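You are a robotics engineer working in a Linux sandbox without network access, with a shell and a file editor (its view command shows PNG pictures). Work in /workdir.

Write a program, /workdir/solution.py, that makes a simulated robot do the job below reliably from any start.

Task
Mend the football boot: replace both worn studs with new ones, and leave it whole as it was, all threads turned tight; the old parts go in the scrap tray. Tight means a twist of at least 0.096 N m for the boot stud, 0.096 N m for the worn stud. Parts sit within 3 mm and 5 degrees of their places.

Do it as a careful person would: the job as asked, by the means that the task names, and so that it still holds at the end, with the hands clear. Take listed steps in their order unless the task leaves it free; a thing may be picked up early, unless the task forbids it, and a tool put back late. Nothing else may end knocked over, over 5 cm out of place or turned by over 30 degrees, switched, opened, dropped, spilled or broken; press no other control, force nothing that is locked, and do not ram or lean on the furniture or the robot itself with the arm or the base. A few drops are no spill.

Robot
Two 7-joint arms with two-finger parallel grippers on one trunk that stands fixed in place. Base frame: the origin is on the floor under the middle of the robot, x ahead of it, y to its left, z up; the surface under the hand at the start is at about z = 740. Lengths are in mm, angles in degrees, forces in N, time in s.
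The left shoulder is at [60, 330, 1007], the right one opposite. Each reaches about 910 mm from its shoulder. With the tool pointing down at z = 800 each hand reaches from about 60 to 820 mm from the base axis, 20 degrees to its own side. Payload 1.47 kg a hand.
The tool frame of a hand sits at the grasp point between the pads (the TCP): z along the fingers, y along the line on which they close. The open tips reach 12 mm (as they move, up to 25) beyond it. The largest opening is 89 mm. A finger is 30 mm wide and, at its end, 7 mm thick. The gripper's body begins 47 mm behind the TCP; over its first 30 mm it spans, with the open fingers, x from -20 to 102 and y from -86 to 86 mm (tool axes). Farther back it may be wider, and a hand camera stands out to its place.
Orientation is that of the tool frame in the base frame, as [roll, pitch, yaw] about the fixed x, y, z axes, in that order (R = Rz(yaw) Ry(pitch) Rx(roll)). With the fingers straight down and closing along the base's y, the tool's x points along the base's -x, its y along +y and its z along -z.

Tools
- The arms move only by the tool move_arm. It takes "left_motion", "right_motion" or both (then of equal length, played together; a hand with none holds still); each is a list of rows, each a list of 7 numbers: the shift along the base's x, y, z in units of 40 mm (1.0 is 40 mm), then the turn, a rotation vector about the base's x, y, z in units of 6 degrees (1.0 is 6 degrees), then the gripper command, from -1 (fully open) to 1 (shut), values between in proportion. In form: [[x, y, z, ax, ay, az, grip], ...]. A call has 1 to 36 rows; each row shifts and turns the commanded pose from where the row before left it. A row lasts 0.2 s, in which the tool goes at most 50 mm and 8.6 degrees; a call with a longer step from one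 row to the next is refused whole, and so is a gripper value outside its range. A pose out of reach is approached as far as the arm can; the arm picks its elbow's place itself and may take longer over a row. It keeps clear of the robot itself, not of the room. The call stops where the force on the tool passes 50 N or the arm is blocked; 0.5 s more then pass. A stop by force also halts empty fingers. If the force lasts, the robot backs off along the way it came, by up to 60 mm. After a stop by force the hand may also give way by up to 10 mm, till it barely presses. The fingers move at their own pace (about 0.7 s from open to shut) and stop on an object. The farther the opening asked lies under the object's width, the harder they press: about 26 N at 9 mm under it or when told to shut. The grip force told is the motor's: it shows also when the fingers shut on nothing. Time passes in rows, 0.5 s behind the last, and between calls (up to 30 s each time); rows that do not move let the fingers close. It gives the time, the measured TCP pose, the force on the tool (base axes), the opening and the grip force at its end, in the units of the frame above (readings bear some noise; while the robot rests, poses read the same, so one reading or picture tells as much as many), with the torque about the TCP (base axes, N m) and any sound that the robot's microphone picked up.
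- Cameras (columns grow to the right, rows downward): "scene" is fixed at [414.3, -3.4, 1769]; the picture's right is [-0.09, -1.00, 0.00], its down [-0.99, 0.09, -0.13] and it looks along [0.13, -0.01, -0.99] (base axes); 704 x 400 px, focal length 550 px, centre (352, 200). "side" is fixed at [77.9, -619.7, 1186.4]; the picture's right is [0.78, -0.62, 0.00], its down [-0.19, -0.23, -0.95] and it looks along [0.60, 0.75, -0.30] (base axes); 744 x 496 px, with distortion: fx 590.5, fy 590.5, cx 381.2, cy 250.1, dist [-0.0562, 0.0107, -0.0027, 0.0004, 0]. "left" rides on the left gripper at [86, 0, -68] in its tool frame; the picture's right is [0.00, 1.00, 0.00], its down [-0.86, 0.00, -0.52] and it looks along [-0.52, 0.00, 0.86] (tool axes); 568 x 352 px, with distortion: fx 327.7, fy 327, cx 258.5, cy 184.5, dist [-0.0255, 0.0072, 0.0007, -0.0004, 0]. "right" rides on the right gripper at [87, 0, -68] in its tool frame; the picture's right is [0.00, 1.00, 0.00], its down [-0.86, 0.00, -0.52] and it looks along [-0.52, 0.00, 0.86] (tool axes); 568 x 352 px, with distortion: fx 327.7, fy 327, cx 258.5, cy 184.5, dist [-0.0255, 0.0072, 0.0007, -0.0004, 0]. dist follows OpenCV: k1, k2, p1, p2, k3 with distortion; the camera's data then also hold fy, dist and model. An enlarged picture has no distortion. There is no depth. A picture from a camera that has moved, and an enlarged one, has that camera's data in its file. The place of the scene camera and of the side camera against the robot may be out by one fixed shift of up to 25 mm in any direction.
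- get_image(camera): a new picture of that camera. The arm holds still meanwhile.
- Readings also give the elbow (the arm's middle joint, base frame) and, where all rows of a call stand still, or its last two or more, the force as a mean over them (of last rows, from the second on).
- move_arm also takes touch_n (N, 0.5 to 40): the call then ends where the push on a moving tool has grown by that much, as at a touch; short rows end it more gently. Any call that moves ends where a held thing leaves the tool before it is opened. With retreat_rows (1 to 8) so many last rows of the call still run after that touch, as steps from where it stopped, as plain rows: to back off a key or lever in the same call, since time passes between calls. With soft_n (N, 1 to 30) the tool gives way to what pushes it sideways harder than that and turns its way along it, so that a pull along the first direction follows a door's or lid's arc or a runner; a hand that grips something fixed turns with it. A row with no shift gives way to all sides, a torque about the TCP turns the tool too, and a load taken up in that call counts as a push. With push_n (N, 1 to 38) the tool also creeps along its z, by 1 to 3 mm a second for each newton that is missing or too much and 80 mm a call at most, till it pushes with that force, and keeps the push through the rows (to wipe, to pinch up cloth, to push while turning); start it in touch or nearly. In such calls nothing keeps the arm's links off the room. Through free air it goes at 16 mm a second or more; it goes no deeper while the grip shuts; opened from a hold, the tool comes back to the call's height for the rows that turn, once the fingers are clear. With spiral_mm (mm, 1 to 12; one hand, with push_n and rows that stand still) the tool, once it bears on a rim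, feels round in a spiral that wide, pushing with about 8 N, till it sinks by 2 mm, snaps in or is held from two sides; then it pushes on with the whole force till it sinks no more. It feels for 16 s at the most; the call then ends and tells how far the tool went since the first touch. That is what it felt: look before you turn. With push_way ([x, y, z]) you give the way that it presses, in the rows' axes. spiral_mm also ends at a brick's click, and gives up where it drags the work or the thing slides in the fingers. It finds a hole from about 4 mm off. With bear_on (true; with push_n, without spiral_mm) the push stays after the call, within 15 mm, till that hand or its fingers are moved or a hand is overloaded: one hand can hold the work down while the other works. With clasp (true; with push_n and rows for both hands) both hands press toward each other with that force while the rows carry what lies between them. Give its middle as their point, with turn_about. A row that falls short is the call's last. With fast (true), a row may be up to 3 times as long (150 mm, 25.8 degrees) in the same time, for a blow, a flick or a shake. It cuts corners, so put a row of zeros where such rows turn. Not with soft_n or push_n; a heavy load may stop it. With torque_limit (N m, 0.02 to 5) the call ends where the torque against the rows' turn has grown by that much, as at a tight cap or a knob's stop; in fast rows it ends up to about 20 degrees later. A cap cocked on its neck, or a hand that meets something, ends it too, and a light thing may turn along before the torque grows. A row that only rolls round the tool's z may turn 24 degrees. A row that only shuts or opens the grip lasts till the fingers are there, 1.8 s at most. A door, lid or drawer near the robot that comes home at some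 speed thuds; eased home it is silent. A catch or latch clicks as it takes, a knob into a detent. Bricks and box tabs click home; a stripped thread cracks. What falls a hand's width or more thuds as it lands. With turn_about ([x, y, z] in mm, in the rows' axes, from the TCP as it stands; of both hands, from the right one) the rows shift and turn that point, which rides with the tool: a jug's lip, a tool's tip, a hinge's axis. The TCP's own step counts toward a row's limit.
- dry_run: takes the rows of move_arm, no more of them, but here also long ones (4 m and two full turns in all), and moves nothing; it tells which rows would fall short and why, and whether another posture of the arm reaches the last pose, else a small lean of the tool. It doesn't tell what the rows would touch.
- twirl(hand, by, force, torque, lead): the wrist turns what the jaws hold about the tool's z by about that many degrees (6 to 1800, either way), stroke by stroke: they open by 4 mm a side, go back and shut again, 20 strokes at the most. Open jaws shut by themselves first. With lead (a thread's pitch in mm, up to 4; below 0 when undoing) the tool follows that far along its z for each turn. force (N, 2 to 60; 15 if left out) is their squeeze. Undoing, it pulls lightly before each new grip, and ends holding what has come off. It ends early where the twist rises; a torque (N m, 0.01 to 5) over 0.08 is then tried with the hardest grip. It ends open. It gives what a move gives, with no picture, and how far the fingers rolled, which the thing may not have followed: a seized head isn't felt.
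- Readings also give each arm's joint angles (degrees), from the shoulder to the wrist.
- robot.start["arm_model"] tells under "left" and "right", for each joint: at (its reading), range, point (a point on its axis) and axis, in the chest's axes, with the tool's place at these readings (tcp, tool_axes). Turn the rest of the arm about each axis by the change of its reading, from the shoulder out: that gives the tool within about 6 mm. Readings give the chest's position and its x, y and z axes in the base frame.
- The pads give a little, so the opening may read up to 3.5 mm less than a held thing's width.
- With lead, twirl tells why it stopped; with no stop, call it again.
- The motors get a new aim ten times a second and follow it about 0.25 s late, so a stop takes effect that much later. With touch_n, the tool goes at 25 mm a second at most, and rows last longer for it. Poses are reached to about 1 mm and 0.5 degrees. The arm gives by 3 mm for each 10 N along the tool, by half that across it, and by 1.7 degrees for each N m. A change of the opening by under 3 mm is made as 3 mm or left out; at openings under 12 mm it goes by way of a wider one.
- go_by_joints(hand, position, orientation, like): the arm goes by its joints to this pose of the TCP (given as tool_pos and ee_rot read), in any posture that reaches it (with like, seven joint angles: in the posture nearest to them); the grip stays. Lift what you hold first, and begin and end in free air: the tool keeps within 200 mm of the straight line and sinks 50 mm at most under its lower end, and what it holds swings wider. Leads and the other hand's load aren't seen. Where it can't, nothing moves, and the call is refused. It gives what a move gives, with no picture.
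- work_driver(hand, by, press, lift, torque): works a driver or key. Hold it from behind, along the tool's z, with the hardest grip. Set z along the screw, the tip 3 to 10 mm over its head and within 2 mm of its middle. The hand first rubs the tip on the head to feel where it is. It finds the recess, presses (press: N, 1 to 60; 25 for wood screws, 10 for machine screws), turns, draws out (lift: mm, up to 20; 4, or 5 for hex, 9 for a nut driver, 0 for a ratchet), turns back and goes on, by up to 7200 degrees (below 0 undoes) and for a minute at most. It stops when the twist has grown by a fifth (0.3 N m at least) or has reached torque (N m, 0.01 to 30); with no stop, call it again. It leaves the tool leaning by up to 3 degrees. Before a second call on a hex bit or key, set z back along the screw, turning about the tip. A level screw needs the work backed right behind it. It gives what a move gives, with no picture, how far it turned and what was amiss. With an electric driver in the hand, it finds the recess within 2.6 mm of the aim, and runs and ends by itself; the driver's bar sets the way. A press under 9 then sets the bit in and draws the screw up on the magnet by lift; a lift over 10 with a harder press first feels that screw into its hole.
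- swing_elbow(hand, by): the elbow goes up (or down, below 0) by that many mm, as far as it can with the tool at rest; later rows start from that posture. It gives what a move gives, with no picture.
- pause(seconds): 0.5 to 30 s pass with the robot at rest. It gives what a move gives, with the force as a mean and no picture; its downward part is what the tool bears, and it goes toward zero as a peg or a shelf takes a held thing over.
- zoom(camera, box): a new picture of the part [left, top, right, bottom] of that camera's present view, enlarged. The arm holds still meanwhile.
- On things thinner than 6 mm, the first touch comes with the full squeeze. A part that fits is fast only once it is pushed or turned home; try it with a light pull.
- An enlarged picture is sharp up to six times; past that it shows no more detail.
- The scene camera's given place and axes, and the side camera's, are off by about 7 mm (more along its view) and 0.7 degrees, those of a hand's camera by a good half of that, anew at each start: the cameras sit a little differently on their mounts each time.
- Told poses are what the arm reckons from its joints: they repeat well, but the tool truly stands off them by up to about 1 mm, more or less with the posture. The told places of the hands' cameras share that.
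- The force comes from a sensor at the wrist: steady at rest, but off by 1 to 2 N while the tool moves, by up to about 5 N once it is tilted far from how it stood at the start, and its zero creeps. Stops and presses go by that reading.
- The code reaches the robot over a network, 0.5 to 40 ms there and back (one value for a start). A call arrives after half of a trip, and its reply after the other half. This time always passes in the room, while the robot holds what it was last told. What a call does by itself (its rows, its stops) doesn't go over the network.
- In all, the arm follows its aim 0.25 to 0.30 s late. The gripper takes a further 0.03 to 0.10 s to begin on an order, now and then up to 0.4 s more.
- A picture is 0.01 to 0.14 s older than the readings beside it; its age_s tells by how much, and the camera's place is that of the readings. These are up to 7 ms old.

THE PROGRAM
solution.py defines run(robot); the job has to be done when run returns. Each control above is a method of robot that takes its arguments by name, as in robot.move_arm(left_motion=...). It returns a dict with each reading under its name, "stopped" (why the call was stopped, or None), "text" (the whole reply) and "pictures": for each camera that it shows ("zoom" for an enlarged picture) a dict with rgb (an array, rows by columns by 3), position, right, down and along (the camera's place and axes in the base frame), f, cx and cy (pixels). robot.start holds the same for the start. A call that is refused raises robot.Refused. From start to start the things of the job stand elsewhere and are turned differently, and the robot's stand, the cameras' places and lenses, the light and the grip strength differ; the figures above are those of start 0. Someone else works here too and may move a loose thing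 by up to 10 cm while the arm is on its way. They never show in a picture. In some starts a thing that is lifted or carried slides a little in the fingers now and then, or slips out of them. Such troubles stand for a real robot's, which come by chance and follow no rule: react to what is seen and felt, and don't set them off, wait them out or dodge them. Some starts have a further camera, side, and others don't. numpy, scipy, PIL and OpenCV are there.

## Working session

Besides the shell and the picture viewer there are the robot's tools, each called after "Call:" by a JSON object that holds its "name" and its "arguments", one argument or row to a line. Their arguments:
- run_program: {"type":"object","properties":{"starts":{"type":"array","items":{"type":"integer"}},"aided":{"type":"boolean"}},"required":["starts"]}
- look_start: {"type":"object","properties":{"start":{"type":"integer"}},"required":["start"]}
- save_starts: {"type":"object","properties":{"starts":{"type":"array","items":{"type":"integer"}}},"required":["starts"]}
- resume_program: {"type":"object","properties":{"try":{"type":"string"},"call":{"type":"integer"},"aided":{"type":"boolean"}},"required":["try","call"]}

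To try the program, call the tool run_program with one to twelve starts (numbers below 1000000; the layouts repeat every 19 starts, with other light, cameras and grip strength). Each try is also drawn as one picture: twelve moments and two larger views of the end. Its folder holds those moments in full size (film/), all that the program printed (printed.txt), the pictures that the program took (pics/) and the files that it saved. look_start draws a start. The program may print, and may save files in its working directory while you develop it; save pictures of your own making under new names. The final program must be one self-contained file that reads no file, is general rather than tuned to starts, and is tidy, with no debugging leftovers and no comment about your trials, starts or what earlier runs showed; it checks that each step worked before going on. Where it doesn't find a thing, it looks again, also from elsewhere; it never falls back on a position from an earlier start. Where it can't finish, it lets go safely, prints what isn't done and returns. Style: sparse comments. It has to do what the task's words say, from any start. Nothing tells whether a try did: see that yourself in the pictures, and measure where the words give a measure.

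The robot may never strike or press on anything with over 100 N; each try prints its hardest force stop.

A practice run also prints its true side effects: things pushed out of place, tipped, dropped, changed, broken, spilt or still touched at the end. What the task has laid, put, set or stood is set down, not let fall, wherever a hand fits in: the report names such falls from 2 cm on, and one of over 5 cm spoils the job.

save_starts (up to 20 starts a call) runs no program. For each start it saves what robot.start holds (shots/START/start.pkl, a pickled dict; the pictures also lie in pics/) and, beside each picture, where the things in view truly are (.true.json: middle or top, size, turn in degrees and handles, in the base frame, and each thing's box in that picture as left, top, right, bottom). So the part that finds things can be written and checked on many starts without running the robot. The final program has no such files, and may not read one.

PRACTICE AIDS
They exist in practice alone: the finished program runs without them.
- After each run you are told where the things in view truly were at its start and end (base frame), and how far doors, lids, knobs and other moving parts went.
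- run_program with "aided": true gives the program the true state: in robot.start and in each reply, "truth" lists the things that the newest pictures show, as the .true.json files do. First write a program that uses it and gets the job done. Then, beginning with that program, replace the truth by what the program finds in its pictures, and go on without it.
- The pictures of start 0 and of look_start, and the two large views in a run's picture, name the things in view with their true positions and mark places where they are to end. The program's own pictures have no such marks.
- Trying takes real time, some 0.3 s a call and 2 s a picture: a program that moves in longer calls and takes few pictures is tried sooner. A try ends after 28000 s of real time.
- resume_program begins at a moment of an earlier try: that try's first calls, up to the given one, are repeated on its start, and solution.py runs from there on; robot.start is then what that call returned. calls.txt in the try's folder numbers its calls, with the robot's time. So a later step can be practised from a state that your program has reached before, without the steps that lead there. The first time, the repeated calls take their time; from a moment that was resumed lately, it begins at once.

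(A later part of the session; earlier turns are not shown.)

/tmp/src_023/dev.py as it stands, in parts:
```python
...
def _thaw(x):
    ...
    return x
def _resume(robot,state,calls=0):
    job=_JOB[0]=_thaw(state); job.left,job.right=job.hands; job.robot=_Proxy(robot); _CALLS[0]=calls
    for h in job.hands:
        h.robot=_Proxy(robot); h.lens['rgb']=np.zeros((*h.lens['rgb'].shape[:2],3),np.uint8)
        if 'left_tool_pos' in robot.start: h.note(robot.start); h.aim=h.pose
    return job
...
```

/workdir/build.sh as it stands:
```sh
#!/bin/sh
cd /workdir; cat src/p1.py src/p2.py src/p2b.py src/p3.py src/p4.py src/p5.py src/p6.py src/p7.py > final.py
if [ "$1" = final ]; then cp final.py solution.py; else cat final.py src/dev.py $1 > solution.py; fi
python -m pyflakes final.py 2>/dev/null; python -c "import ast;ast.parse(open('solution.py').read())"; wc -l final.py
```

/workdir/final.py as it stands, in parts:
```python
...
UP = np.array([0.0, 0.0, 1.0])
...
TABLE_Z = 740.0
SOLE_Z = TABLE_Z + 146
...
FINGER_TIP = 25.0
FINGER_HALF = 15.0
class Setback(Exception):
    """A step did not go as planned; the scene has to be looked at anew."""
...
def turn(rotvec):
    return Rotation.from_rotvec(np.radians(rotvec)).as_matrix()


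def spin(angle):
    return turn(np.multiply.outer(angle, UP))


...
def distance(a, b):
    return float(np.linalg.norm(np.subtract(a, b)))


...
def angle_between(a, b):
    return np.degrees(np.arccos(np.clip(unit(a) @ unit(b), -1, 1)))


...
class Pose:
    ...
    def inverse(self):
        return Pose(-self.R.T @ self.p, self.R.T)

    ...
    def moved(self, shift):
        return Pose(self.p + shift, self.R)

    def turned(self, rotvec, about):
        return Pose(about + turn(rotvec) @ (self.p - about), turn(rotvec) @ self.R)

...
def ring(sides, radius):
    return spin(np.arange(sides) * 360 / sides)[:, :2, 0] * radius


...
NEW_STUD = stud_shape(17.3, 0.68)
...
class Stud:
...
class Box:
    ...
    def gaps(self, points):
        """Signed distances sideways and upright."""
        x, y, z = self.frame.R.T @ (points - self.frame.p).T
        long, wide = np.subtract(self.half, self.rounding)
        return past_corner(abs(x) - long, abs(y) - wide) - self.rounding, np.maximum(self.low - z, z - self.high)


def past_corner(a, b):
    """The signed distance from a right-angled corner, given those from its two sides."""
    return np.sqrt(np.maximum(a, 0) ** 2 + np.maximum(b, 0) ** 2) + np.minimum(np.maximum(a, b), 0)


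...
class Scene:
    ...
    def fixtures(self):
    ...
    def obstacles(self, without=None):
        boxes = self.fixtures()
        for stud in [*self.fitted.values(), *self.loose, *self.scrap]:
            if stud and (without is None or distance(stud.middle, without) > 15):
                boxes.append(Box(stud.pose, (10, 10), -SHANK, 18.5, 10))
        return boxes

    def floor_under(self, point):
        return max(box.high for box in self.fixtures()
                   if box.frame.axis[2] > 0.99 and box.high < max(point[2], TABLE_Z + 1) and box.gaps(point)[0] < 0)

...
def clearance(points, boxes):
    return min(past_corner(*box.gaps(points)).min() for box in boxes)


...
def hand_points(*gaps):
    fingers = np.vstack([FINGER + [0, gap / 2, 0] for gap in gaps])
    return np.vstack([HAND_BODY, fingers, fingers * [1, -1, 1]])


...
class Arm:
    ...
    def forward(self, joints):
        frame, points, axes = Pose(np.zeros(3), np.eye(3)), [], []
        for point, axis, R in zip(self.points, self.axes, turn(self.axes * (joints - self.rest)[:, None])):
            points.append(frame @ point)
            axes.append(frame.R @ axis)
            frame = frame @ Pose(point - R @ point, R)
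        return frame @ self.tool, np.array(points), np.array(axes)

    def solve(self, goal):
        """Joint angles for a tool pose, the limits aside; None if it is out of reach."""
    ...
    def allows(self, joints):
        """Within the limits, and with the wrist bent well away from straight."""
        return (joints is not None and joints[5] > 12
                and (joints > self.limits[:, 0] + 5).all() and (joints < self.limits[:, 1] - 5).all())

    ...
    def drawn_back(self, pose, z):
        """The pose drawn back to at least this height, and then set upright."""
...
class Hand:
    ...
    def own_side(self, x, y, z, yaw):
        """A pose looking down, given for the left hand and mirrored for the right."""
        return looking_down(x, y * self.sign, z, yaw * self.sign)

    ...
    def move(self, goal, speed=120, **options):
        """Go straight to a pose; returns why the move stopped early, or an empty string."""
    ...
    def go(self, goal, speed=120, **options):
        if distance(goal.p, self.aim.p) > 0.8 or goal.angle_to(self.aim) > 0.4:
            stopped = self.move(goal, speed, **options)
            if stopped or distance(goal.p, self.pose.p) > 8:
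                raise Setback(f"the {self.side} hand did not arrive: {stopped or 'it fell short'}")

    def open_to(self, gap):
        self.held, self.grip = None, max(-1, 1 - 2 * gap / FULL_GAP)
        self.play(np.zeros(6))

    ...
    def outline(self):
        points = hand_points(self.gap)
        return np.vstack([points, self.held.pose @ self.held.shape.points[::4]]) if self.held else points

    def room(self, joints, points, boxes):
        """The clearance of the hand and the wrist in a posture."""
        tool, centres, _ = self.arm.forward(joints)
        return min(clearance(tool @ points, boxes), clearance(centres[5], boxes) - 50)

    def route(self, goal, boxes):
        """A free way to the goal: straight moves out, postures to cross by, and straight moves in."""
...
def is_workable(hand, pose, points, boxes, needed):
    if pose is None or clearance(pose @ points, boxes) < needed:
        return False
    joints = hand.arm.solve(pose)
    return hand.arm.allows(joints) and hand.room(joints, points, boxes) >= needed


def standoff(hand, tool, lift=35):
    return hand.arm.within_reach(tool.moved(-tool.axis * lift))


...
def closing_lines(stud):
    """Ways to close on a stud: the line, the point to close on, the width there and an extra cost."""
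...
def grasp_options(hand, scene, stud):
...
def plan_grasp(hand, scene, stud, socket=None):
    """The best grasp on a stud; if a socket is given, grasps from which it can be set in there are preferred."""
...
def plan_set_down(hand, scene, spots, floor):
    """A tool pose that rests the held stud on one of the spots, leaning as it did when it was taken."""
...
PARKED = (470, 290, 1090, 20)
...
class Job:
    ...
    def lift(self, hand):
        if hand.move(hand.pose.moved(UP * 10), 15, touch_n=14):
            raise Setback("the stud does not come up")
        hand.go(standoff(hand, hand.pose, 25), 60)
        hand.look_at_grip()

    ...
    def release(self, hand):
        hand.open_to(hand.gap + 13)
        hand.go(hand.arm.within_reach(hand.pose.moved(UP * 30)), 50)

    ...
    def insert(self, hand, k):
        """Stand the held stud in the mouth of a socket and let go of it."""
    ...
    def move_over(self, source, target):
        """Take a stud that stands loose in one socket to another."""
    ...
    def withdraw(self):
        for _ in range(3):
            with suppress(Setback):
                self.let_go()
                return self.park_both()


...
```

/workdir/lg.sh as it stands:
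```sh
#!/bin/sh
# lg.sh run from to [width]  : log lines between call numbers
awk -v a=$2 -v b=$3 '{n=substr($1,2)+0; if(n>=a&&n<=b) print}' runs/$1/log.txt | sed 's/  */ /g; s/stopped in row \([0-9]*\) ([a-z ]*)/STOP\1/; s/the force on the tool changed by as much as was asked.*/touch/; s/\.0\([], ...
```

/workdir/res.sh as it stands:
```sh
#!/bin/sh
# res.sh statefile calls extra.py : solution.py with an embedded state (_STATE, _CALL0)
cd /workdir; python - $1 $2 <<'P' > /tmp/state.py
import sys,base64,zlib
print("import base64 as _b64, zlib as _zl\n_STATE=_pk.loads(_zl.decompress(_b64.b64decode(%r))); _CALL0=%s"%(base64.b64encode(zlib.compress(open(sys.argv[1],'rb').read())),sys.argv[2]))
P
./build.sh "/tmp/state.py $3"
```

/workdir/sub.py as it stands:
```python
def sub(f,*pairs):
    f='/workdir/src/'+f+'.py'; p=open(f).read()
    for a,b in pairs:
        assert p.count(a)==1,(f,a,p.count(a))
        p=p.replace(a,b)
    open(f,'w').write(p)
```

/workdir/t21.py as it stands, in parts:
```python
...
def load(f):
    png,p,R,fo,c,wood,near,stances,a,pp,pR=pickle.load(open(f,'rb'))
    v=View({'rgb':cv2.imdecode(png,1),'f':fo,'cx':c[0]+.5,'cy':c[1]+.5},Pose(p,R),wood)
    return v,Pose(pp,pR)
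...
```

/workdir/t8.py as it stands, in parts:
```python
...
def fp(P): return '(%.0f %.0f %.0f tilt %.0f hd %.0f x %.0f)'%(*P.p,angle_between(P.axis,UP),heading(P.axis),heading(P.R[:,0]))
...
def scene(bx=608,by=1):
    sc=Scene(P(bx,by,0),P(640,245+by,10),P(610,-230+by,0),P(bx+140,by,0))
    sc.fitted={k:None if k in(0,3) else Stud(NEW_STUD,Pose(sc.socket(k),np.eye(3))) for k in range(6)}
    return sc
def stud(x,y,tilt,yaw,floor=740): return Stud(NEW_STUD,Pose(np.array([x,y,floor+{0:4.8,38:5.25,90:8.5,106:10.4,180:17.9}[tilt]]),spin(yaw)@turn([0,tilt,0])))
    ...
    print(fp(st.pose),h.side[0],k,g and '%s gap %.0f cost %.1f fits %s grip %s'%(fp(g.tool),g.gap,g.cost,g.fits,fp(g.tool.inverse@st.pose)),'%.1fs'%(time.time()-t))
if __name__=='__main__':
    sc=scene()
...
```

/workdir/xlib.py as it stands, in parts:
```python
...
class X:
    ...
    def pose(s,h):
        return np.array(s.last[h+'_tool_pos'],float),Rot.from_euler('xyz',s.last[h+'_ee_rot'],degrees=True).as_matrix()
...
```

```bash
cd /workdir; python - <<'E'
from sub import sub
sub('p7',('''        down = hand.pose
        for _ in range(6):
            hand.move(hand.aim.moved(UP * 0.8))
            if hand.pose.p[2] > down.p[2] + 1.3:
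                break
            if hand.lift_force < unloaded - 0.65:
                hand.move(down)
                return True
''','''        down = hand.pose
        for pull in (1.2, *[0.65] * 6):
            if hand.lift_force < unloaded - pull:
                hand.move(down.moved(UP * -0.4))
                return True
            hand.move(hand.aim.moved(UP * 0.8))
            if hand.pose.p[2] > down.p[2] + 1.3:
                break
'''),
("for offset in [(0, 0), *ring(6, 2.4)]:","for offset in [(0, 0), (0, 0), *ring(6, 2.4)]:"),
('''    def lift(self, hand):
        if hand.move(hand.pose.moved(UP * 10), 15, touch_n=14):
            raise Setback("the stud does not come up")
        hand.go(standoff(hand, hand.pose, 25), 60)
''','''    def lift(self, hand, turns_back=0):
        """Lift the stud just taken. One that has caught a thread is turned back, step by step, until it is free."""
        start = hand.pose
        if hand.move(start.moved(UP * 10), 15, touch_n=9) or hand.pose.p[2] < start.p[2] + 5:
            if not turns_back:
                raise Setback("the stud does not come up")
            hand.go(hand.pose.turned(UP * 12, hand.pose @ hand.held.middle), touch_n=8)
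            return self.lift(hand, turns_back - 1)
        hand.go(standoff(hand, hand.pose, 25), 60)
'''),
('''        self.lift(hand)
        self.insert(hand, target)''','''        self.lift(hand, turns_back=4)
        self.insert(hand, target)'''),
("        hand.open_to(hand.gap + 13)\n","        hand.open_to(max(hand.gap, 17) + 13)\n"),
('''            elif hand.grip > 0.45:
                hand.open_to(max(hand.gap, 17) + 12)
''','''            elif hand.grip > 0.45:
                self.release(hand)
'''))
E
cat > /tmp/mo.py <<'E'
def run(robot):
    job=_resume(robot,_STATE,_CALL0)
    try: job.move_over(0,3)
    except Setback as e: print(e)
    job.withdraw()
E
./res.sh runs/025_start76/s225.pkl 225 /tmp/mo.py
```

```text
1538 final.py
```

Call:
{"name": "resume_program", "arguments": {
  "try": "025_start76",
  "call": 225
}}

```text
start 76: the program ran to its end; ended at 675 s after 30 calls; force stops 0; side effects: none; picture: runs/026_start76/film.png
truly, at the start (base frame, mm): boot stud middle [647.0, -283.0, 749.0], turned -146.0 degrees; boot stud middle [630.0, 98.0, 899.0], turned -90.0 degrees; boot stud middle [577.0, -27.0, 899.0], turned -90.0 degrees; boot stud middle [638.0, -168.0, 748.0], turned -4.0 degrees; boot stud middle [584.0, -83.0, 899.0], turned -90.0 degrees; boot stud middle [640.0, -83.0, 899.0], turned -90.0 degrees; worn stud middle [587.0, 98.0, 896.0], turned -90.0 degrees; worn stud middle [639.0, -27.0, 896.0], turned -90.0 degrees; scrap tray top [635.0, 245.0, 744.0], turned -120.0 degrees; football boot middle [608.0, 1.0, 816.0], turned -90.0 degrees; stud block middle [619.0, -227.0, 749.0], turned -94.0 degrees
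truly, at the end (base frame, mm): boot stud middle [639.0, -27.0, 904.0], turned -135.0 degrees; boot stud middle [629.0, 98.0, 899.0], turned -90.0 degrees; boot stud middle [577.0, -27.0, 899.0], turned -90.0 degrees; boot stud middle [638.0, -168.0, 748.0], turned -4.0 degrees; boot stud middle [584.0, -83.0, 899.0], turned -90.0 degrees; boot stud middle [640.0, -83.0, 899.0], turned -90.0 degrees; worn stud middle [655.0, 231.0, 753.0], turned -142.0 degrees; worn stud middle [615.0, 256.0, 753.0], turned -151.0 degrees; scrap tray top [635.0, 245.0, 744.0], turned -120.0 degrees; stud block middle [619.0, -227.0, 749.0], turned -94.0 degrees; scrap tray middle [635.0, 245.0, 752.0], turned -120.0 degrees; football boot middle [608.0, 1.0, 816.0], turned -90.0 degrees
```

```bash
cd /workdir; ./lg.sh 026_start76 232 256 200 | sed 's/ q \[[^]]*\]//'; echo; grep -E '\] (>|! SETBACK in next|  PECK|  IDENT.*views|  plan)' runs/025_start73/log.txt | cut -c1-170 | sed 's/  */ /g' | awk '{n=substr($1,2)+0; if(n>=235&&n<=420) print}' | grep -v 'next_step$\|find_loose'
```

```text
[232 t648] move_ r [587.3,97.7,957.2] e [0.4,0.2,-0] g 28.9 F [-0.6,0.1,-0.3] 
[233 t649] move_ r [586.3,98,944.1] e [-0.2,-0.1,0.2] g 28.9 F [-0.8,0.1,-0.2] 
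[234 t651] move_ r [586.4,98,921.7] e [-0.1,-0.1,-0.2] g 28.9 F [-0.9,0.1,-0.2] {'touch_n': 6} 
[235 t652] move_ r [586.4,98.2,921.6] e [-0.1,0.1,-0.3] g 16.8 F [-0.3,0.6,-0.4] 
[236 t653] move_ r [586.4,98.2,921.7] e [0,0,-9.9] g 16.8 F [-1.1,0.4,-0.5] {'touch_n': 9} STOP4: touch
[237 t654] move_ r [586.7,98.1,921.7] e [0.3,-0.1,0] g 17.9 F [-0.7,0.5,-0.3] {'touch_n': 8} 
[238 t656] move_ r [586.6,98,932.2] e [-0.1,-0.1,0.5] g 17.2 F [-1,0.3,-0.6] {'touch_n': 9} 
[239 t657] move_ r [586.6,98.2,956.7] e [0.1,0.1,-0.5] g 17.2 F [-0.7,-0.2,-0.7] 
[240 t657] grip o003_grip (-0.1 0.0 24.2|tilt 178.9 hd -1 x 150) -> (-0.4 -0.1 25.4|tilt 178.8 hd -2 x 149) m 0.71 
[240 t657] > insert right 3
[241 t660] go_by r [649.4,8.2,950] e [0.6,-0.3,-0.6] g 17.2 F [-0.8,0.3,-0.5] [0,0,-1,-1,1,1,0] 
[242 t660] search o004_socket (639.3 -26.1 892.7|tilt 0.0 hd 81 x 0) m 0.87 near [638,-26,892.4] 
[243 t661] move_ r [628.9,-61.3,950.8] e [-0.3,-0.5,0.2] g 17.2 F [-1.1,0.1,-0.6] 
[244 t661] search o005_socket (638.8 -27.3 892.7|tilt 0.0 hd 97 x 0) m 0.85 near [639.3,-26.1,892.7] 
[244 t661] MOUTH [640.2 -27.1 890.7] near [638. -26. 892.4]
[245 t663] move_ r [640.6,-27.4,948.8] e [0.2,-0.3,-0] g 17.2 F [-0.4,0.5,-0.2] 
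[246 t663] grip o006_grip (-0.4 -0.1 25.4|tilt 178.8 hd -2 x 149) -> (-0.5 -0.1 25.3|tilt 178.0 hd -4 x 149) m 0.65 
[247 t664] move_ r [640.6,-27.4,948.7] e [-0,-0.3,-0] g 17.2 F [-0.7,0.1,-0.5] 
[248 t666] move_ r [640.2,-27.6,925.2] e [-0.4,-0.5,-0.5] g 17.2 F [-0.5,0.5,-0.6] {'touch_n': 5} 
[249 t667] move_ r [640.2,-27.6,925.4] e [-0.4,-0.5,-0.3] g 17.2 F [-0.5,0.2,-0.6] 
[250 t669] move_ r [640.3,-27.1,921.6] e [-0.3,0,4.9] g 17.2 F [-0.9,0.4,-0.3] {'touch_n': 2.5} STOP5: touch
[251 t670] move_ r [640.3,-27.1,921.6] e [0,0,-0.8] g 17.2 F [-1.8,1.7,-2.2] 
[252 t670] move_ r [640.3,-27.1,921.6] e [0,0,0.4] g 17.2 F [-2.7,1.7,-1.6] 
[252 t670] PECK True tip-mouth [-0.4 -0. 0.9]
[253 t671] move_ r [640.8,-27.5,921.7] e [0.5,-0.4,0.5] g 30.0 F [-0.8,0.3,-0.5] 
[254 t673] move_ r [640.9,-27.9,951.7] e [0.1,-0.4,0] g 30.0 F [-1.1,0.2,-0.3] 
[255 t675] go_by r [470.9,-289.8,1089.8] e [0.9,0.2,-0.2] g 30.0 F [-0.7,0.2,-0.5] [0,0,0,0,0,0,0] 

[245 t819] > fetch_new
[251 t826] IDENT r first (622.0 -206.3 750.6|tilt 106.5 hd 79 x -98) views [0.64]
[251 t826] > confirm (622.0 -206.3 750.6|tilt 106.5 hd 79 x -98)
[253 t835] IDENT r known (620.8 -202.3 750.4|tilt 105.7 hd 79 x -100) views [0.64, 0.73]
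[253 t835] plan left (616.0 -195.6 769.0|tilt 132.0 hd -11 x -11) gap 36 cost 20.8 fits False grip (-9.8 5.8 16.9|tilt 79.6 hd -102 x 159) 4.3s
[253 t835] plan right (621.4 -199.5 767.3|tilt 177.0 hd 79 x -101) gap 32 cost 10.2 fits False grip (3.8 -0.0 16.7|tilt 71.3 hd 180 x -0) 0.4s
[253 t835] > pick_loose right (620.8 -202.3 750.4|tilt 105.7 hd 79 x -100)
[253 t835] plan right (621.4 -199.5 767.3|tilt 177.0 hd 79 x -101) gap 32 cost 10.2 fits False grip (3.8 -0.0 16.7|tilt 71.3 hd 180 x -0) 0.4s
[257 t844] IDENT r known (619.1 -203.2 750.0|tilt 105.5 hd 79 x -100) views [0.64, 0.74, 0.71]
[257 t844] plan right (619.7 -200.3 766.9|tilt 177.0 hd 79 x -101) gap 32 cost 10.2 fits False grip (3.8 0.0 16.7|tilt 71.5 hd -180 x -1) 0.5s
[264 t853] > insert right 0
[264 t853] > put_on_table right
[264 t853] > set_down right
[267 t859] ! SETBACK in next_step a stud slipped from the right hand
[281 t879] > fetch_new
[287 t886] IDENT r first (602.8 -153.8 750.4|tilt 105.7 hd 71 x -107) views [0.59]
[287 t886] > confirm (602.8 -153.8 750.4|tilt 105.7 hd 71 x -107)
[289 t893] IDENT r known (600.6 -150.2 750.4|tilt 105.5 hd 70 x -107) views [0.59, 0.74]
[289 t893] plan left (597.3 -149.2 770.1|tilt 144.0 hd 40 x -140) gap 30 cost 23.8 fits False grip (10.1 -2.9 17.0|tilt 45.0 hd 137 x -11) 6.7s
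[289 t893] plan right None 8.3s
[289 t893] > pick_loose left (600.6 -150.2 750.4|tilt 105.5 hd 70 x -107)
[289 t893] plan left (597.3 -149.2 770.1|tilt 144.0 hd 40 x -140) gap 30 cost 23.8 fits False grip (10.1 -2.9 17.0|tilt 45.0 hd 137 x -11) 5.6s
[292 t914] ! SETBACK in next_step the left hand has no free way
[305 t926] > fetch_new
[311 t933] IDENT r first (602.7 -153.9 750.4|tilt 105.9 hd 72 x -107) views [0.61]
[311 t933] > confirm (602.7 -153.9 750.4|tilt 105.9 hd 72 x -107)
[314 t942] IDENT r known (600.5 -150.5 750.4|tilt 105.6 hd 70 x -107) views [0.61, 0.74]
[314 t942] plan left None 3.8s
[314 t942] plan right None 3.8s
[320 t958] IDENT l first (580.3 -28.3 891.4|tilt 1.1 hd 165 x -0) views [0.82]
[320 t958] > confirm (580.3 -28.3 891.4|tilt 1.1 hd 165 x -0)
[323 t970] IDENT r known (579.8 -26.7 892.0|tilt 2.6 hd -149 x -1) views [0.82, 0.81]
[393 t1081] ! SETBACK in next_step no new stud is to be found where a hand can grasp it
[404 t1102] > fetch_new
[408 t1107] IDENT r first (602.6 -154.2 750.4|tilt 105.7 hd 71 x -107) views [0.6]
[408 t1107] > confirm (602.6 -154.2 750.4|tilt 105.7 hd 71 x -107)
[411 t1116] IDENT r known (600.6 -150.3 750.3|tilt 105.7 hd 70 x -108) views [0.6, 0.74]
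[411 t1116] plan left None 3.7s
[411 t1116] plan right None 3.7s
[418 t1132] IDENT l first (581.0 -27.7 891.3|tilt 0.9 hd 178 x -0) views [0.81]
[418 t1132] > confirm (581.0 -27.7 891.3|tilt 0.9 hd 178 x -0)
```

View /workdir/runs/025_start73/film.png

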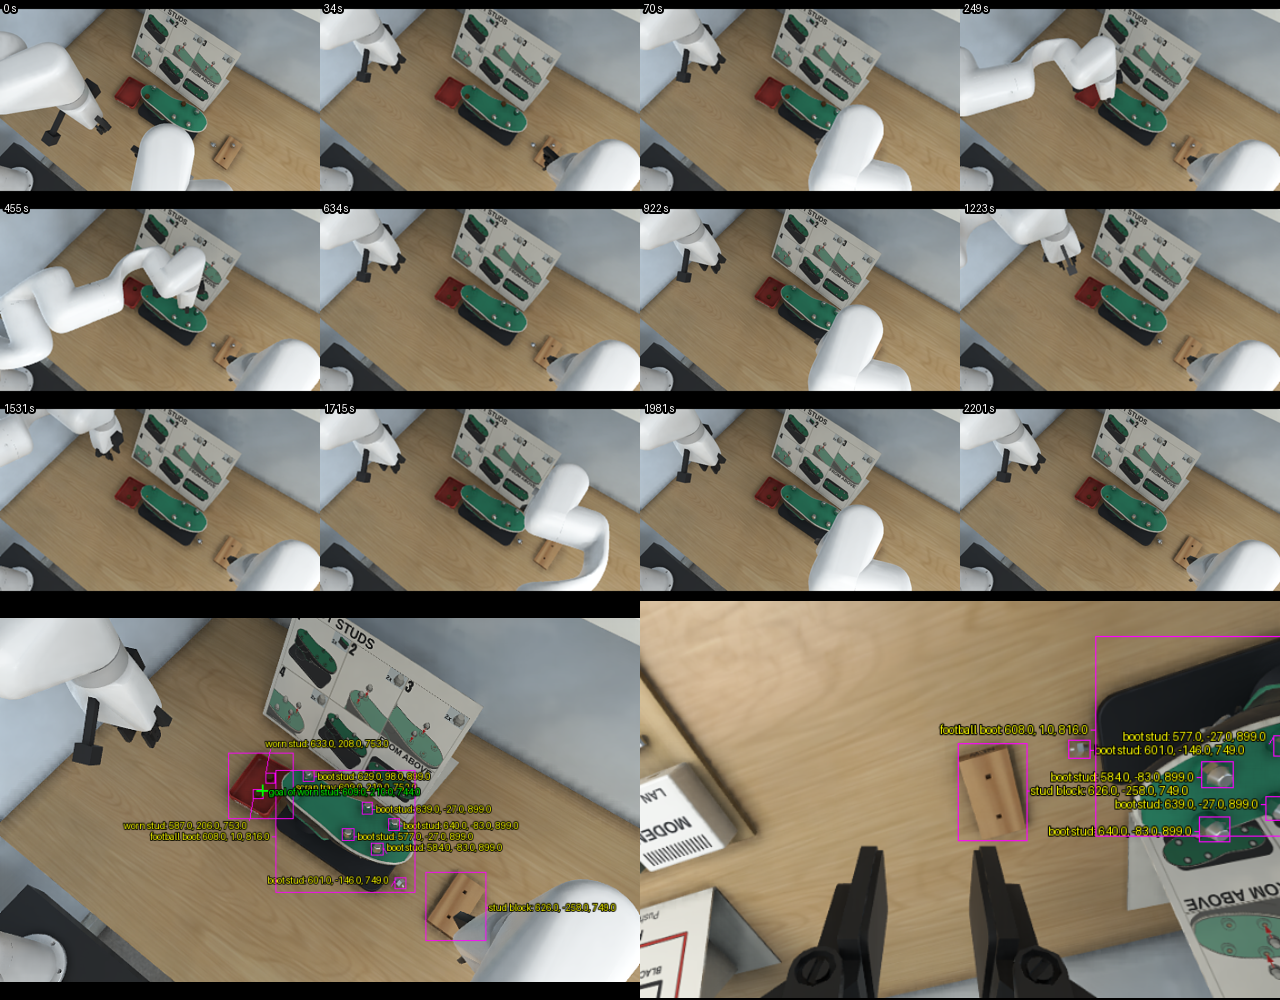

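```bash
cd /workdir; ./build.sh; ls runs/025_start73/s*.pkl | head -20; cat > t24.py <<'E'
from t8 import *
import collections
src=open('src/dev.py').read(); exec(src[src.index('_CLS='):src.index('def _resume')])
def state(f):
    job=_thaw(pickle.load(open(f,'rb'))); job.left,job.right=job.hands; return job
if __name__=='__main__':
  job=state('runs/025_start73/s305.pkl'); sc=job.scene
  st=Stud(NEW_STUD,Pose(np.array([600.5,-150.5,750.4]),spin(70)@turn([0,105.6,0])))
  boxes=sc.obstacles(without=st.middle)
  for hand in job.hands:
    C=collections.Counter(); near=[]
    for g in grasp_options(hand,sc,st):
        pts=hand_points(g.gap-6,g.gap); c=clearance(g.tool@pts,boxes)
        if c<.8: C['clear']+=1; near.append((c,g)); continue
        q=hand.arm.solve(g.tool)
        why='ik' if q is None else 'allow' if not hand.arm.allows(q) else 'room' if hand.room(q,pts,boxes)<.8 else 'standoff' if not all(is_workable(hand, standoff(hand, g.tool, lift), pts, boxes, 1.5) for lift in (6, 35, 80, 130)) else 'ok'
        C[why]+=1
        if C[why]<=6: print(hand.side,why,fp(g.tool),g.gap,'c %.1f'%c,None if q is None else q.round())
    print(C)
    for c,g in sorted(near,key=lambda x:-x[0])[:8]:
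        pts=g.tool@hand_points(g.gap-6,g.gap); i=np.argmin([past_corner(*b.gaps(pts)).min() for b in boxes]); j=past_corner(*boxes[i].gaps(pts)).argmin()
        print('   near',fp(g.tool),'%.1f'%c,'box',i,'pt',(g.tool.inverse@pts[j]).round())
E
python t24.py
```

```text
1538 final.py
runs/025_start73/s100.pkl
runs/025_start73/s149.pkl
runs/025_start73/s188.pkl
runs/025_start73/s219.pkl
runs/025_start73/s245.pkl
runs/025_start73/s264.pkl
runs/025_start73/s281.pkl
runs/025_start73/s305.pkl
runs/025_start73/s404.pkl
runs/025_start73/s504.pkl
runs/025_start73/s54.pkl
runs/025_start73/s606.pkl
runs/025_start73/s702.pkl
runs/025_start73/s801.pkl
runs/025_start73/s906.pkl
runs/025_start73/s926.pkl
Counter({'clear': 3120})
   near (597 -149 770 tilt 144 hd 40 x -140) -0.3 box 1 pt [ 0. 22. 25.]
   near (601 -148 770 tilt 144 hd 70 x -110) -0.5 box 5 pt [110. -20. -64.]
   near (601 -148 770 tilt 144 hd 70 x -110) -0.5 box 5 pt [110. -20. -64.]
   near (601 -149 770 tilt 144 hd 70 x -110) -0.7 box 5 pt [110. -20. -64.]
   near (601 -149 770 tilt 144 hd 70 x -110) -0.7 box 5 pt [110. -20. -64.]
   near (600 -151 770 tilt 144 hd 70 x -110) -0.7 box 5 pt [110. -20. -64.]
   near (600 -151 770 tilt 144 hd 70 x -110) -0.7 box 5 pt [110. -20. -64.]
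   near (600 -153 770 tilt 144 hd 70 x -110) -0.7 box 5 pt [110. -20. -64.]
Counter({'clear': 3120})
   near (597 -149 770 tilt 144 hd 40 x -140) -0.3 box 1 pt [ 0. 22. 25.]
   near (601 -148 770 tilt 144 hd 70 x -110) -0.5 box 5 pt [110. -20. -64.]
   near (601 -148 770 tilt 144 hd 70 x -110) -0.5 box 5 pt [110. -20. -64.]
   near (601 -149 770 tilt 144 hd 70 x -110) -0.7 box 5 pt [110. -20. -64.]
   near (601 -149 770 tilt 144 hd 70 x -110) -0.7 box 5 pt [110. -20. -64.]
   near (600 -151 770 tilt 144 hd 70 x -110) -0.7 box 5 pt [110. -20. -64.]
   near (600 -151 770 tilt 144 hd 70 x -110) -0.7 box 5 pt [110. -20. -64.]
   near (600 -153 770 tilt 144 hd 70 x -110) -0.7 box 5 pt [110. -20. -64.]
```

```bash
cd /workdir; cat > t25.py <<'E'
from t24 import *
job=state('runs/025_start73/s305.pkl'); sc=job.scene
st=Stud(NEW_STUD,Pose(np.array([600.5,-150.5,750.4]),spin(70)@turn([0,105.6,0])))
boxes=sc.obstacles(without=st.middle); centre=st.pose@(UP*6); floor=740
for lean in range(-60,61,4):
    row=''
    for a in range(-180,180,10):
        closing=spin(a)[:,1]; best='.'
        for offset in (0,5,-5,10,-10):
            down=turn(closing*lean)@-UP; R=np.column_stack([np.cross(closing,down),closing,down])
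            dip=FINGER_HALF*abs(R[2,0])+offset*R[2,0]; room=(centre[2]-floor-1.1-dip)/-down[2]
            if room<3: best=best if best!='.' else ' '; continue
            tool=Pose(centre-R@[offset,0,FINGER_TIP-min(7,room)],R); pts=hand_points(24,30)
            if clearance(tool@pts,boxes)<.8: best=best if best!=' ' else '.'; continue
            ok=[h for h in job.hands if all(is_workable(h,standoff(h,tool,l) if l else tool,pts,boxes,.8) for l in (0,6,35,80,130))]
            if ok: best=''.join(h.side[0] for h in ok).replace('lr','B'); break
            best='o'
        row+=best
    print('%4d'%lean,row)
E
time python t25.py
```

```text
 -60                                     
 -56                                     
 -52                                     
 -48                                     
 -44                                     
 -40                                     
 -36                                     
 -32                                     
 -28                                     
 -24                                     
 -20                                     
 -16                                     
 -12                                     
  -8 ....................................
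  -4 ....................................
   0 ....................................
   4 ....................................
   8 ....................................
  12 ....................................
  16 ....................................
  20 ....................................
  24 ....................................
  28 ....................................
  32 ....................................
  36 ....................................
  40 ....................................
  44 ....................................
  48 ....................................
  52 ........rr..........................
  56 ......rrrrrr........................
  60 ......rrrrrrr.......................
real	0m3.408s
user	0m3.572s
sys	0m0.024s
```

```bash
cd /workdir; python - <<'E'
from sub import sub
sub('p6',('''    for (closing, centre, width, extra), lean, offset in itertools.product(
            closing_lines(stud), (0, -3, 3, -6, 6, -9, 9, -12, 12, -18, 18, -26, 26, -36, 36, -48, 48),
            (0, -4, 4, -7, 7, -9, 9, -10, 10, -11, 11)):
''','''    for (closing, centre, width, extra), lean, offset in itertools.product(
            closing_lines(stud), either_way(3, 6, 9, 12, 18, 24, 30, 36, 42, 48, 56), either_way(4, 7, 9, 10, 11)):
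'''),
('''def grasp_options(''','''def either_way(*values):
    return [0, *(sign * value for value in values for sign in (-1, 1))]


def grasp_options('''),
("itertools.product((0, -3, 3, -6, 6), range(0, 360, 15))","itertools.product(either_way(3, 6), range(0, 360, 15))"))
E
./build.sh; cat > t26.py <<'E'
from t24 import *
import multiprocessing as mp
def put(h,pose): h.pose=h.aim=pose; h.joints=h.arm.solve(pose)
def make(i):
    rng=np.random.default_rng(i); bx=rng.choice([608,658]); by=rng.choice([-99,-49,1,51]); sc=scene(bx,by); sc.card=P(bx+rng.uniform(110,160),by+rng.uniform(-110,120),rng.uniform(-8,8))
    sc.block=P(bx+rng.uniform(-10,18),by-rng.uniform(228,260),rng.uniform(-14,14)); sc.tray=P(bx+rng.uniform(-25,65),by+rng.uniform(208,295),rng.uniform(-30,26))
    while 1:
        x,y=bx+rng.uniform(-110,60),by+rng.uniform(-320,330)
        fl=sc.floor_under(np.array([x,y,800.]))
        if fl not in(740,744): continue
        tilt=rng.choice([0,38,90,90,106,106,106]); st=stud(x,y,tilt,rng.uniform(0,360),fl)
        pts=st.pose@NEW_STUD.points
        if 0<clearance(pts,[b for b in sc.fixtures() if b.high>fl])<25: return sc,st,(round(x-bx),round(y-by),int(fl),int(tilt),int(bx),int(by))
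def case(i):
    sc,st,tag=make(i); t=time.time(); out=[]
    for h in sorted(H,key=lambda h:distance(h.arm.points[0],st.middle)):
        h.held=None; put(h,h.own_side(*PARKED)); h.gap=30
        g=plan_grasp(h,sc,st)
        if not g: out.append('-'); continue
        try:
            h.gap=g.gap; h.route(standoff(h,g.tool),sc.obstacles()); s='ok'
        except Setback: out.append('route%.0f'%angle_between(g.tool.axis,-UP)); continue
        h.held=Stud(NEW_STUD,g.tool.inverse@st.pose); h.taken_at=g.tool; h.gap=20
        put(h,standoff(h,g.tool.moved(UP*10),25))
        spots=[np.array([x,y*h.sign,TABLE_Z]) for x in (450,410,490) for y in (60,0,120,-60,180)]
        tool=plan_set_down(h,sc,[s for s in spots if clearance(s+UP*10,sc.obstacles()[1:])>60],TABLE_Z)
        if tool is None: s='noput'
        else:
            try: h.route(standoff(h,tool,30),sc.obstacles())
            except Setback: s='putroute'
        out.append(s+'%.0f'%angle_between(g.tool.axis,-UP))
        if s=='ok': break
    return i,tag,out,round(time.time()-t,1)
if __name__=='__main__':
    with mp.Pool(2) as p: res=p.map(case,eval(sys.argv[1]),1)
    bad=[r for r in res if not r[2][-1].startswith('ok')]
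    print(len(res),len(bad),collections.Counter(o for r in res for o in r[2])); print(*sorted((r for r in res if r in bad or any(o[0] in 'rnp' for o in r[2])),key=lambda r:r[1][1]),sep='\n')
E
time python t26.py 'range(300)'
```

```text
1541 final.py
300 18 Counter({'ok0': 112, '-': 31, 'ok9': 29, 'ok12': 28, 'ok3': 24, 'ok18': 21, 'ok30': 18, 'ok24': 15, 'ok36': 14, 'ok6': 10, 'ok56': 5, 'ok48': 4, 'ok42': 2, 'putroute24': 2, 'putroute12': 2, 'putroute56': 2, 'putroute36': 1})
(99, (48, -160, 740, 106, 658, 1), ['putroute12', '-'], 7.8)
(68, (46, -154, 740, 106, 608, -49), ['putroute24', '-'], 5.6)
(138, (-49, -148, 740, 38, 658, 1), ['putroute56', 'ok24'], 5.5)
(220, (-57, -148, 740, 38, 658, 51), ['putroute36', 'ok18'], 5.0)
(100, (57, -135, 740, 90, 658, 51), ['putroute24', '-'], 7.8)
(279, (51, -131, 740, 106, 658, -99), ['putroute56', '-'], 6.9)
(54, (-29, 143, 740, 106, 608, -99), ['-', '-'], 8.4)
(67, (55, 147, 740, 106, 658, -49), ['-', '-'], 8.5)
(191, (-27, 159, 740, 0, 608, 51), ['-', '-'], 20.2)
(230, (3, 164, 740, 0, 658, -99), ['-', '-'], 21.3)
(193, (41, 168, 740, 106, 658, 1), ['putroute12', '-'], 6.9)
(10, (-12, 170, 740, 106, 658, 51), ['-', '-'], 8.1)
(164, (2, 175, 744, 0, 658, -99), ['-', '-'], 21.9)
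(184, (-29, 192, 744, 90, 608, -99), ['-', '-'], 9.1)
(113, (30, 199, 744, 38, 608, -99), ['-', '-'], 18.3)
(196, (48, 219, 744, 90, 608, 51), ['-', '-'], 9.2)
(218, (-48, 259, 744, 38, 658, 51), ['-', '-'], 19.4)
(251, (17, 274, 744, 38, 608, 1), ['-', '-'], 17.2)
(101, (-30, 310, 744, 90, 608, 51), ['-', '-'], 9.3)
(74, (-5, 315, 744, 90, 608, 51), ['-', '-'], 7.9)
real	5m32.087s
user	10m55.053s
sys	0m0.149s
```

```bash
cd /workdir; cat > t27.py <<'E'
from t26 import *
def why(h,goal,boxes):
    points=h.outline()
    for z in (TABLE_Z+90,SOLE_Z+110,SOLE_Z+170):
        out,back_in=(h.arm.drawn_back(p,z) for p in (h.pose,goal))
        if not all(out+back_in): print(z,'reach',out,back_in); continue
        stops=[h.arm.solve(p) for p in (out[1],back_in[1])]
        path=np.linspace(*stops,12); track=np.array([h.arm.forward(q)[0].p for q in path])
        print(z,[fp(p) for p in out],'clear',[round(clearance(p@points,boxes),1) for p in out+back_in],[q.round().astype(int).tolist() for q in stops],'room',[round(h.room(q,points,boxes)) for q in path],'sag %.0f'%(track[:,2].min()-min(track[0,2],track[-1,2])))
for i in eval(sys.argv[1]):
    sc,st,tag=make(i); h=sorted(H,key=lambda h:distance(h.arm.points[0],st.middle))[0]
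    h.held=None; put(h,h.own_side(*PARKED)); h.gap=30; g=plan_grasp(h,sc,st); print('==',i,tag,h.side,fp(g.tool))
    h.held=Stud(NEW_STUD,g.tool.inverse@st.pose); h.taken_at=g.tool; h.gap=20
    put(h,standoff(h,g.tool.moved(UP*10),25))
    spots=[np.array([x,y*h.sign,TABLE_Z]) for x in (450,410,490) for y in (60,0,120,-60,180)]
    tool=plan_set_down(h,sc,[s for s in spots if clearance(s+UP*10,sc.obstacles()[1:])>60],TABLE_Z); print(fp(tool), 'now clear %.1f'%clearance(h.pose@h.outline(),sc.obstacles()))
    why(h,standoff(h,tool,30),sc.obstacles())
E
python t27.py '[99,68,138,220,100,193]' | cut -c1-330
```

```text
== 99 (48, -160, 740, 106, 658, 1) right (714 -166 769 tilt 168 hd 141 x -39)
(452 -50 769 tilt 168 hd -99 x 81) now clear 9.6
830.0 ['(723 -173 830 tilt 168 hd 141 x -39)', '(723 -173 830 tilt 168 hd 141 x -39)'] clear [np.float64(33.2), np.float64(33.2), np.float64(60.7), np.float64(60.7)] [[10, 64, 0, 39, 9, 84, 48], [40, 21, 0, 113, -9, 56, -35]] room [33, 4, -15, -20, -20, -20, -19, -13, -5, 19, 57, 61] sag 0
996.0 reach (None, None) (Pose(p=array([459.39220569,  -2.08331164, 996.        ]), R=array([[ 0.15657826,  0.98710464, -0.03328174],
       [ 0.96553404, -0.16007631, -0.2052306 ],
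       [-0.20791169,  0.        , -0.9781476 ]])), Pose(p=array([459.39220569,  -2.08331164, 996.        ]), R=array([[ 0.15657826,  0.98710464, -0.03328174],
       [ 0.96553404, -0.16007631, -0.2052306 ],
       [-0.20791169,  0.        , -0.9781476 ]])))
1056.0 reach (None, None) (Pose(p=array([ 461.43372191,   10.50562249, 1056.        ]), R=array([[ 0.15657826,  0.98710464, -0.03328174],
       [ 0.96553404, -0.16007631, -0.2052306 ],
       [-0.20791169,  0.        , -0.9781476 ]])), Pose(p=array([ 461.43372191,   10.50562249, 1056.        ]), R=array([[ 0.15657826,  0.98710464, -0.03328174],
       [ 0.96553404, -0.16007631, -0.2052306 ],
       [-0.20791169,  0.        , -0.9781476 ]])))
== 68 (46, -154, 740, 106, 608, -49) right (655 -203 770 tilt 156 hd 142 x -38)
(450 -59 771 tilt 156 hd -98 x 82) now clear 19.7
830.0 ['(673 -217 830 tilt 156 hd 142 x -38)', '(697 -236 830 tilt 180 hd -62 x -38)'] clear [np.float64(32.8), np.float64(31.7), np.float64(43.8), np.float64(43.1)] [[8, 42, 0, 79, 0, 59, 46], [39, 19, 0, 117, 0, 44, -43]] room [32, 17, -9, -17, -18, -38, -28, -27, -17, -9, 17, 43] sag 0
996.0 reach (None, Pose(p=array([ 753.18567288, -280.94867055,  995.90486745]), R=array([[ 0.78830825, -0.60910749,  0.08693766],
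       [-0.6118363 , -0.79096042,  0.00616171],
       [ 0.0650111 , -0.05804894, -0.9961947 ]]))) (Pose(p=array([463.58862881,  40.39988792, 996.        ]), R=array([[ 0.12252672,  0.9909648 , -0.05455241],
       [ 0.90529139, -0.13412219, -0.4030617 ],
       [-0.40673664,  0.        , -0.91354546]])), Pose(p=array([467.68005951,  70.62951518, 996.        ]), R=array([[ 1.34122190e-01,  9.90964802e-01,  2.74620319e-18],
       [ 9.90964802e-01, -1.34122190e-01, -1.99773775e-17],
       [-1.41664661e-17, -1.71084136e-17, -1.00000000e+00]])))
1056.0 reach (None, None) (Pose(p=array([ 466.59733562,   66.31242229, 1056.265661  ]), R=array([[ 0.13237651,  0.99069616, -0.03158457],
       [ 0.91489463, -0.13438411, -0.38066878],
       [-0.38137156,  0.02149505, -0.9241719 ]])), Pose(p=array([ 471.26296229,   97.10187253, 1056.        ]), R=array([[ 1.34122190e-01,  9.90964802e-01,  2.74620319e-18],
       [ 9.90964802e-01, -1.34122190e-01, -1.99773775e-17],
       [-1.41664661e-17, -1.71084136e-17, -1.00000000e+00]])))
== 138 (-49, -148, 740, 38, 658, 1) right (612 -153 768 tilt 124 hd 123 x 123)
(449 -54 768 tilt 124 hd -77 x -77) now clear 23.4
830.0 ['(654 -218 830 tilt 124 hd 123 x 123)', '(688 -270 830 tilt 180 hd 1 x 123)'] clear [np.float64(44.6), np.float64(28.6), np.float64(61.8), np.float64(62.1)] [[5, 39, 0, 84, 0, 57, -117], [50, 25, 0, 107, 0, 48, 128]] room [29, 8, -4, -10, -19, -19, -1, -6, 4, 32, 62, 62] sag 0
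996.0 reach (None, None) (None, Pose(p=array([358.72617945, 331.99451331, 995.54067959]), R=array([[ 0.22586412, -0.97099341,  0.07846781],
       [-0.96216027, -0.209754  ,  0.17392779],
       [-0.1524238 , -0.11478265, -0.98162718]])))
1056.0 reach (None, None) (None, None)
== 220 (-57, -148, 740, 38, 658, 51) right (601 -97 770 tilt 144 hd 112 x 112)
(450 -60 771 tilt 144 hd -108 x -108) now clear 6.9
830.0 ['(614 -130 830 tilt 144 hd 112 x 112)', '(631 -171 830 tilt 180 hd -136 x 112)'] clear [np.float64(24.7), np.float64(8.7), np.float64(59.3), np.float64(60.8)] [[15, 32, 0, 96, 0, 52, -96], [40, 24, 0, 109, 0, 47, 148]] room [9, -3, -7, -7, -7, -3, 2, 8, 16, 35, 52, 61] sag 0
996.0 reach (Pose(p=array([ 659.31272816, -242.41594728,  996.        ]), R=array([[-0.30145639,  0.92798378, -0.21902089],
       [ 0.75075465,  0.37262059,  0.54545518],
       [ 0.58778525,  0.        , -0.80901699]])), Pose(p=array([ 675.73929474, -283.32508579,  996.        ]), R=array([[-3.72620590e-01,  9.27983780e-01, -3.36626448e-17],
       [ 9.27983780e-01,  3.72620590e-01, -3.21938621e-17],
       [-5.67138655e-17, -6.87738282e-17, -1.00000000e+00]]))) (None, Pose(p=array([514.54410845, 137.20864513, 996.        ]), R=array([[-3.11052543e-01, -9.50392716e-01,  4.77976099e-17],
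       [-9.50392716e-01,  3.11052543e-01,  1.31873523e-17],
       [-1.67736168e-16, -6.04655748e-17, -1.00000000e+00]])))
1056.0 reach (Pose(p=array([ 674.13875982, -282.97783773, 1056.25882719]), R=array([[-0.34174756,  0.92566727, -0.16232286],
       [ 0.74766457,  0.37244293,  0.54980356],
       [ 0.56939116,  0.06653097, -0.81937008]])), Pose(p=array([ 691.98277709, -323.77826667, 1056.        ]), R=array([[-3.72620590e-01,  9.27983780e-01, -3.36626448e-17],
       [ 9.27983780e-01,  3.72620590e-01, -3.21938621e-17],
       [-5.67138655e-17, -6.87738282e-17, -1.00000000e+00]]))) (None, Pose(p=array([ 525.74783335,  176.07827964, 1055.75670172]), R=array([[-0.30505612, -0.94766066,  0.09423397],
       [-0.94387562,  0.31402183,  0.10241636],
       [-0.12664748, -0.0577024 , -0.99026807]])))
== 100 (57, -135, 740, 90, 658, 51) right (712 -91 770 tilt 156 hd 119 x -61)
(453 -67 771 tilt 156 hd 159 x -21) now clear 16.1
830.0 ['(722 -111 830 tilt 156 hd 115 x -60)', '(736 -138 830 tilt 180 hd 37 x -61)'] clear [np.float64(28.9), np.float64(28.9), np.float64(28.1), np.float64(29.5)] [[16, 59, 0, 50, 0, 71, 76], [29, 18, 0, 119, 0, 44, 49]] room [29, 27, 13, -4, -12, -18, -18, -18, -12, 4, 24, 30] sag 0
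996.0 reach (None, Pose(p=array([ 765.30107251, -204.21127656,  995.69220851]), R=array([[ 0.48663843, -0.85992246,  0.15400128],
       [-0.87207763, -0.48859519,  0.02748359],
       [ 0.05161053, -0.14767564, -0.98768834]]))) (Pose(p=array([ 546.22721617, -103.02438768,  996.        ]), R=array([[ 0.85385353, -0.35554529, -0.38016009],
       [-0.32480678, -0.93465905,  0.1446133 ],
       [-0.40673664,  0.        , -0.91354546]])), Pose(p=array([ 574.73922262, -113.87038501,  996.        ]), R=array([[ 9.34659054e-01, -3.55545290e-01,  5.59250903e-17],
       [-3.55545290e-01, -9.34659054e-01, -3.74481525e-19],
       [ 1.47567796e-16, -1.89243225e-17, -1.00000000e+00]])))
1056.0 reach (None, None) (Pose(p=array([ 571.19543748, -112.5223254 , 1056.        ]), R=array([[ 0.85385353, -0.35554529, -0.38016009],
       [-0.32480678, -0.93465905,  0.1446133 ],
       [-0.40673664,  0.        , -0.91354546]])), Pose(p=array([ 599.70744392, -123.36832273, 1056.        ]), R=array([[ 9.34659054e-01, -3.55545290e-01,  5.59250903e-17],
       [-3.55545290e-01, -9.34659054e-01, -3.74481525e-19],
       [ 1.47567796e-16, -1.89243225e-17, -1.00000000e+00]])))
== 193 (41, 168, 740, 106, 658, 1) left (706 172 769 tilt 168 hd -153 x 27)
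(452 53 769 tilt 168 hd 107 x -73) now clear 11.4
830.0 ['(715 177 830 tilt 168 hd -153 x 27)', '(715 177 830 tilt 168 hd -153 x 27)'] clear [np.float64(29.1), np.float64(29.1), np.float64(60.7), np.float64(60.7)] [[11, 65, 0, 38, 7, 87, 36], [39, 21, 0, 112, -8, 57, -29]] room [29, 3, -22, -38, -38, -29, -14, -7, -7, 5, 50, 61] sag 0
996.0 reach (None, None) (Pose(p=array([466.13533825,   6.7861934 , 996.        ]), R=array([[ 0.28383022, -0.95697477, -0.06032997],
       [-0.93606257, -0.29017115,  0.19896624],
       [-0.20791169,  0.        , -0.9781476 ]])), Pose(p=array([466.13533825,   6.7861934 , 996.        ]), R=array([[ 0.28383022, -0.95697477, -0.06032997],
       [-0.93606257, -0.29017115,  0.19896624],
       [-0.20791169,  0.        , -0.9781476 ]])))
1056.0 reach (None, None) (Pose(p=array([ 469.83600518,   -5.41848255, 1056.        ]), R=array([[ 0.28383022, -0.95697477, -0.06032997],
       [-0.93606257, -0.29017115,  0.19896624],
       [-0.20791169,  0.        , -0.9781476 ]])), Pose(p=array([ 469.83600518,   -5.41848255, 1056.        ]), R=array([[ 0.28383022, -0.95697477, -0.06032997],
       [-0.93606257, -0.29017115,  0.19896624],
       [-0.20791169,  0.        , -0.9781476 ]])))
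```

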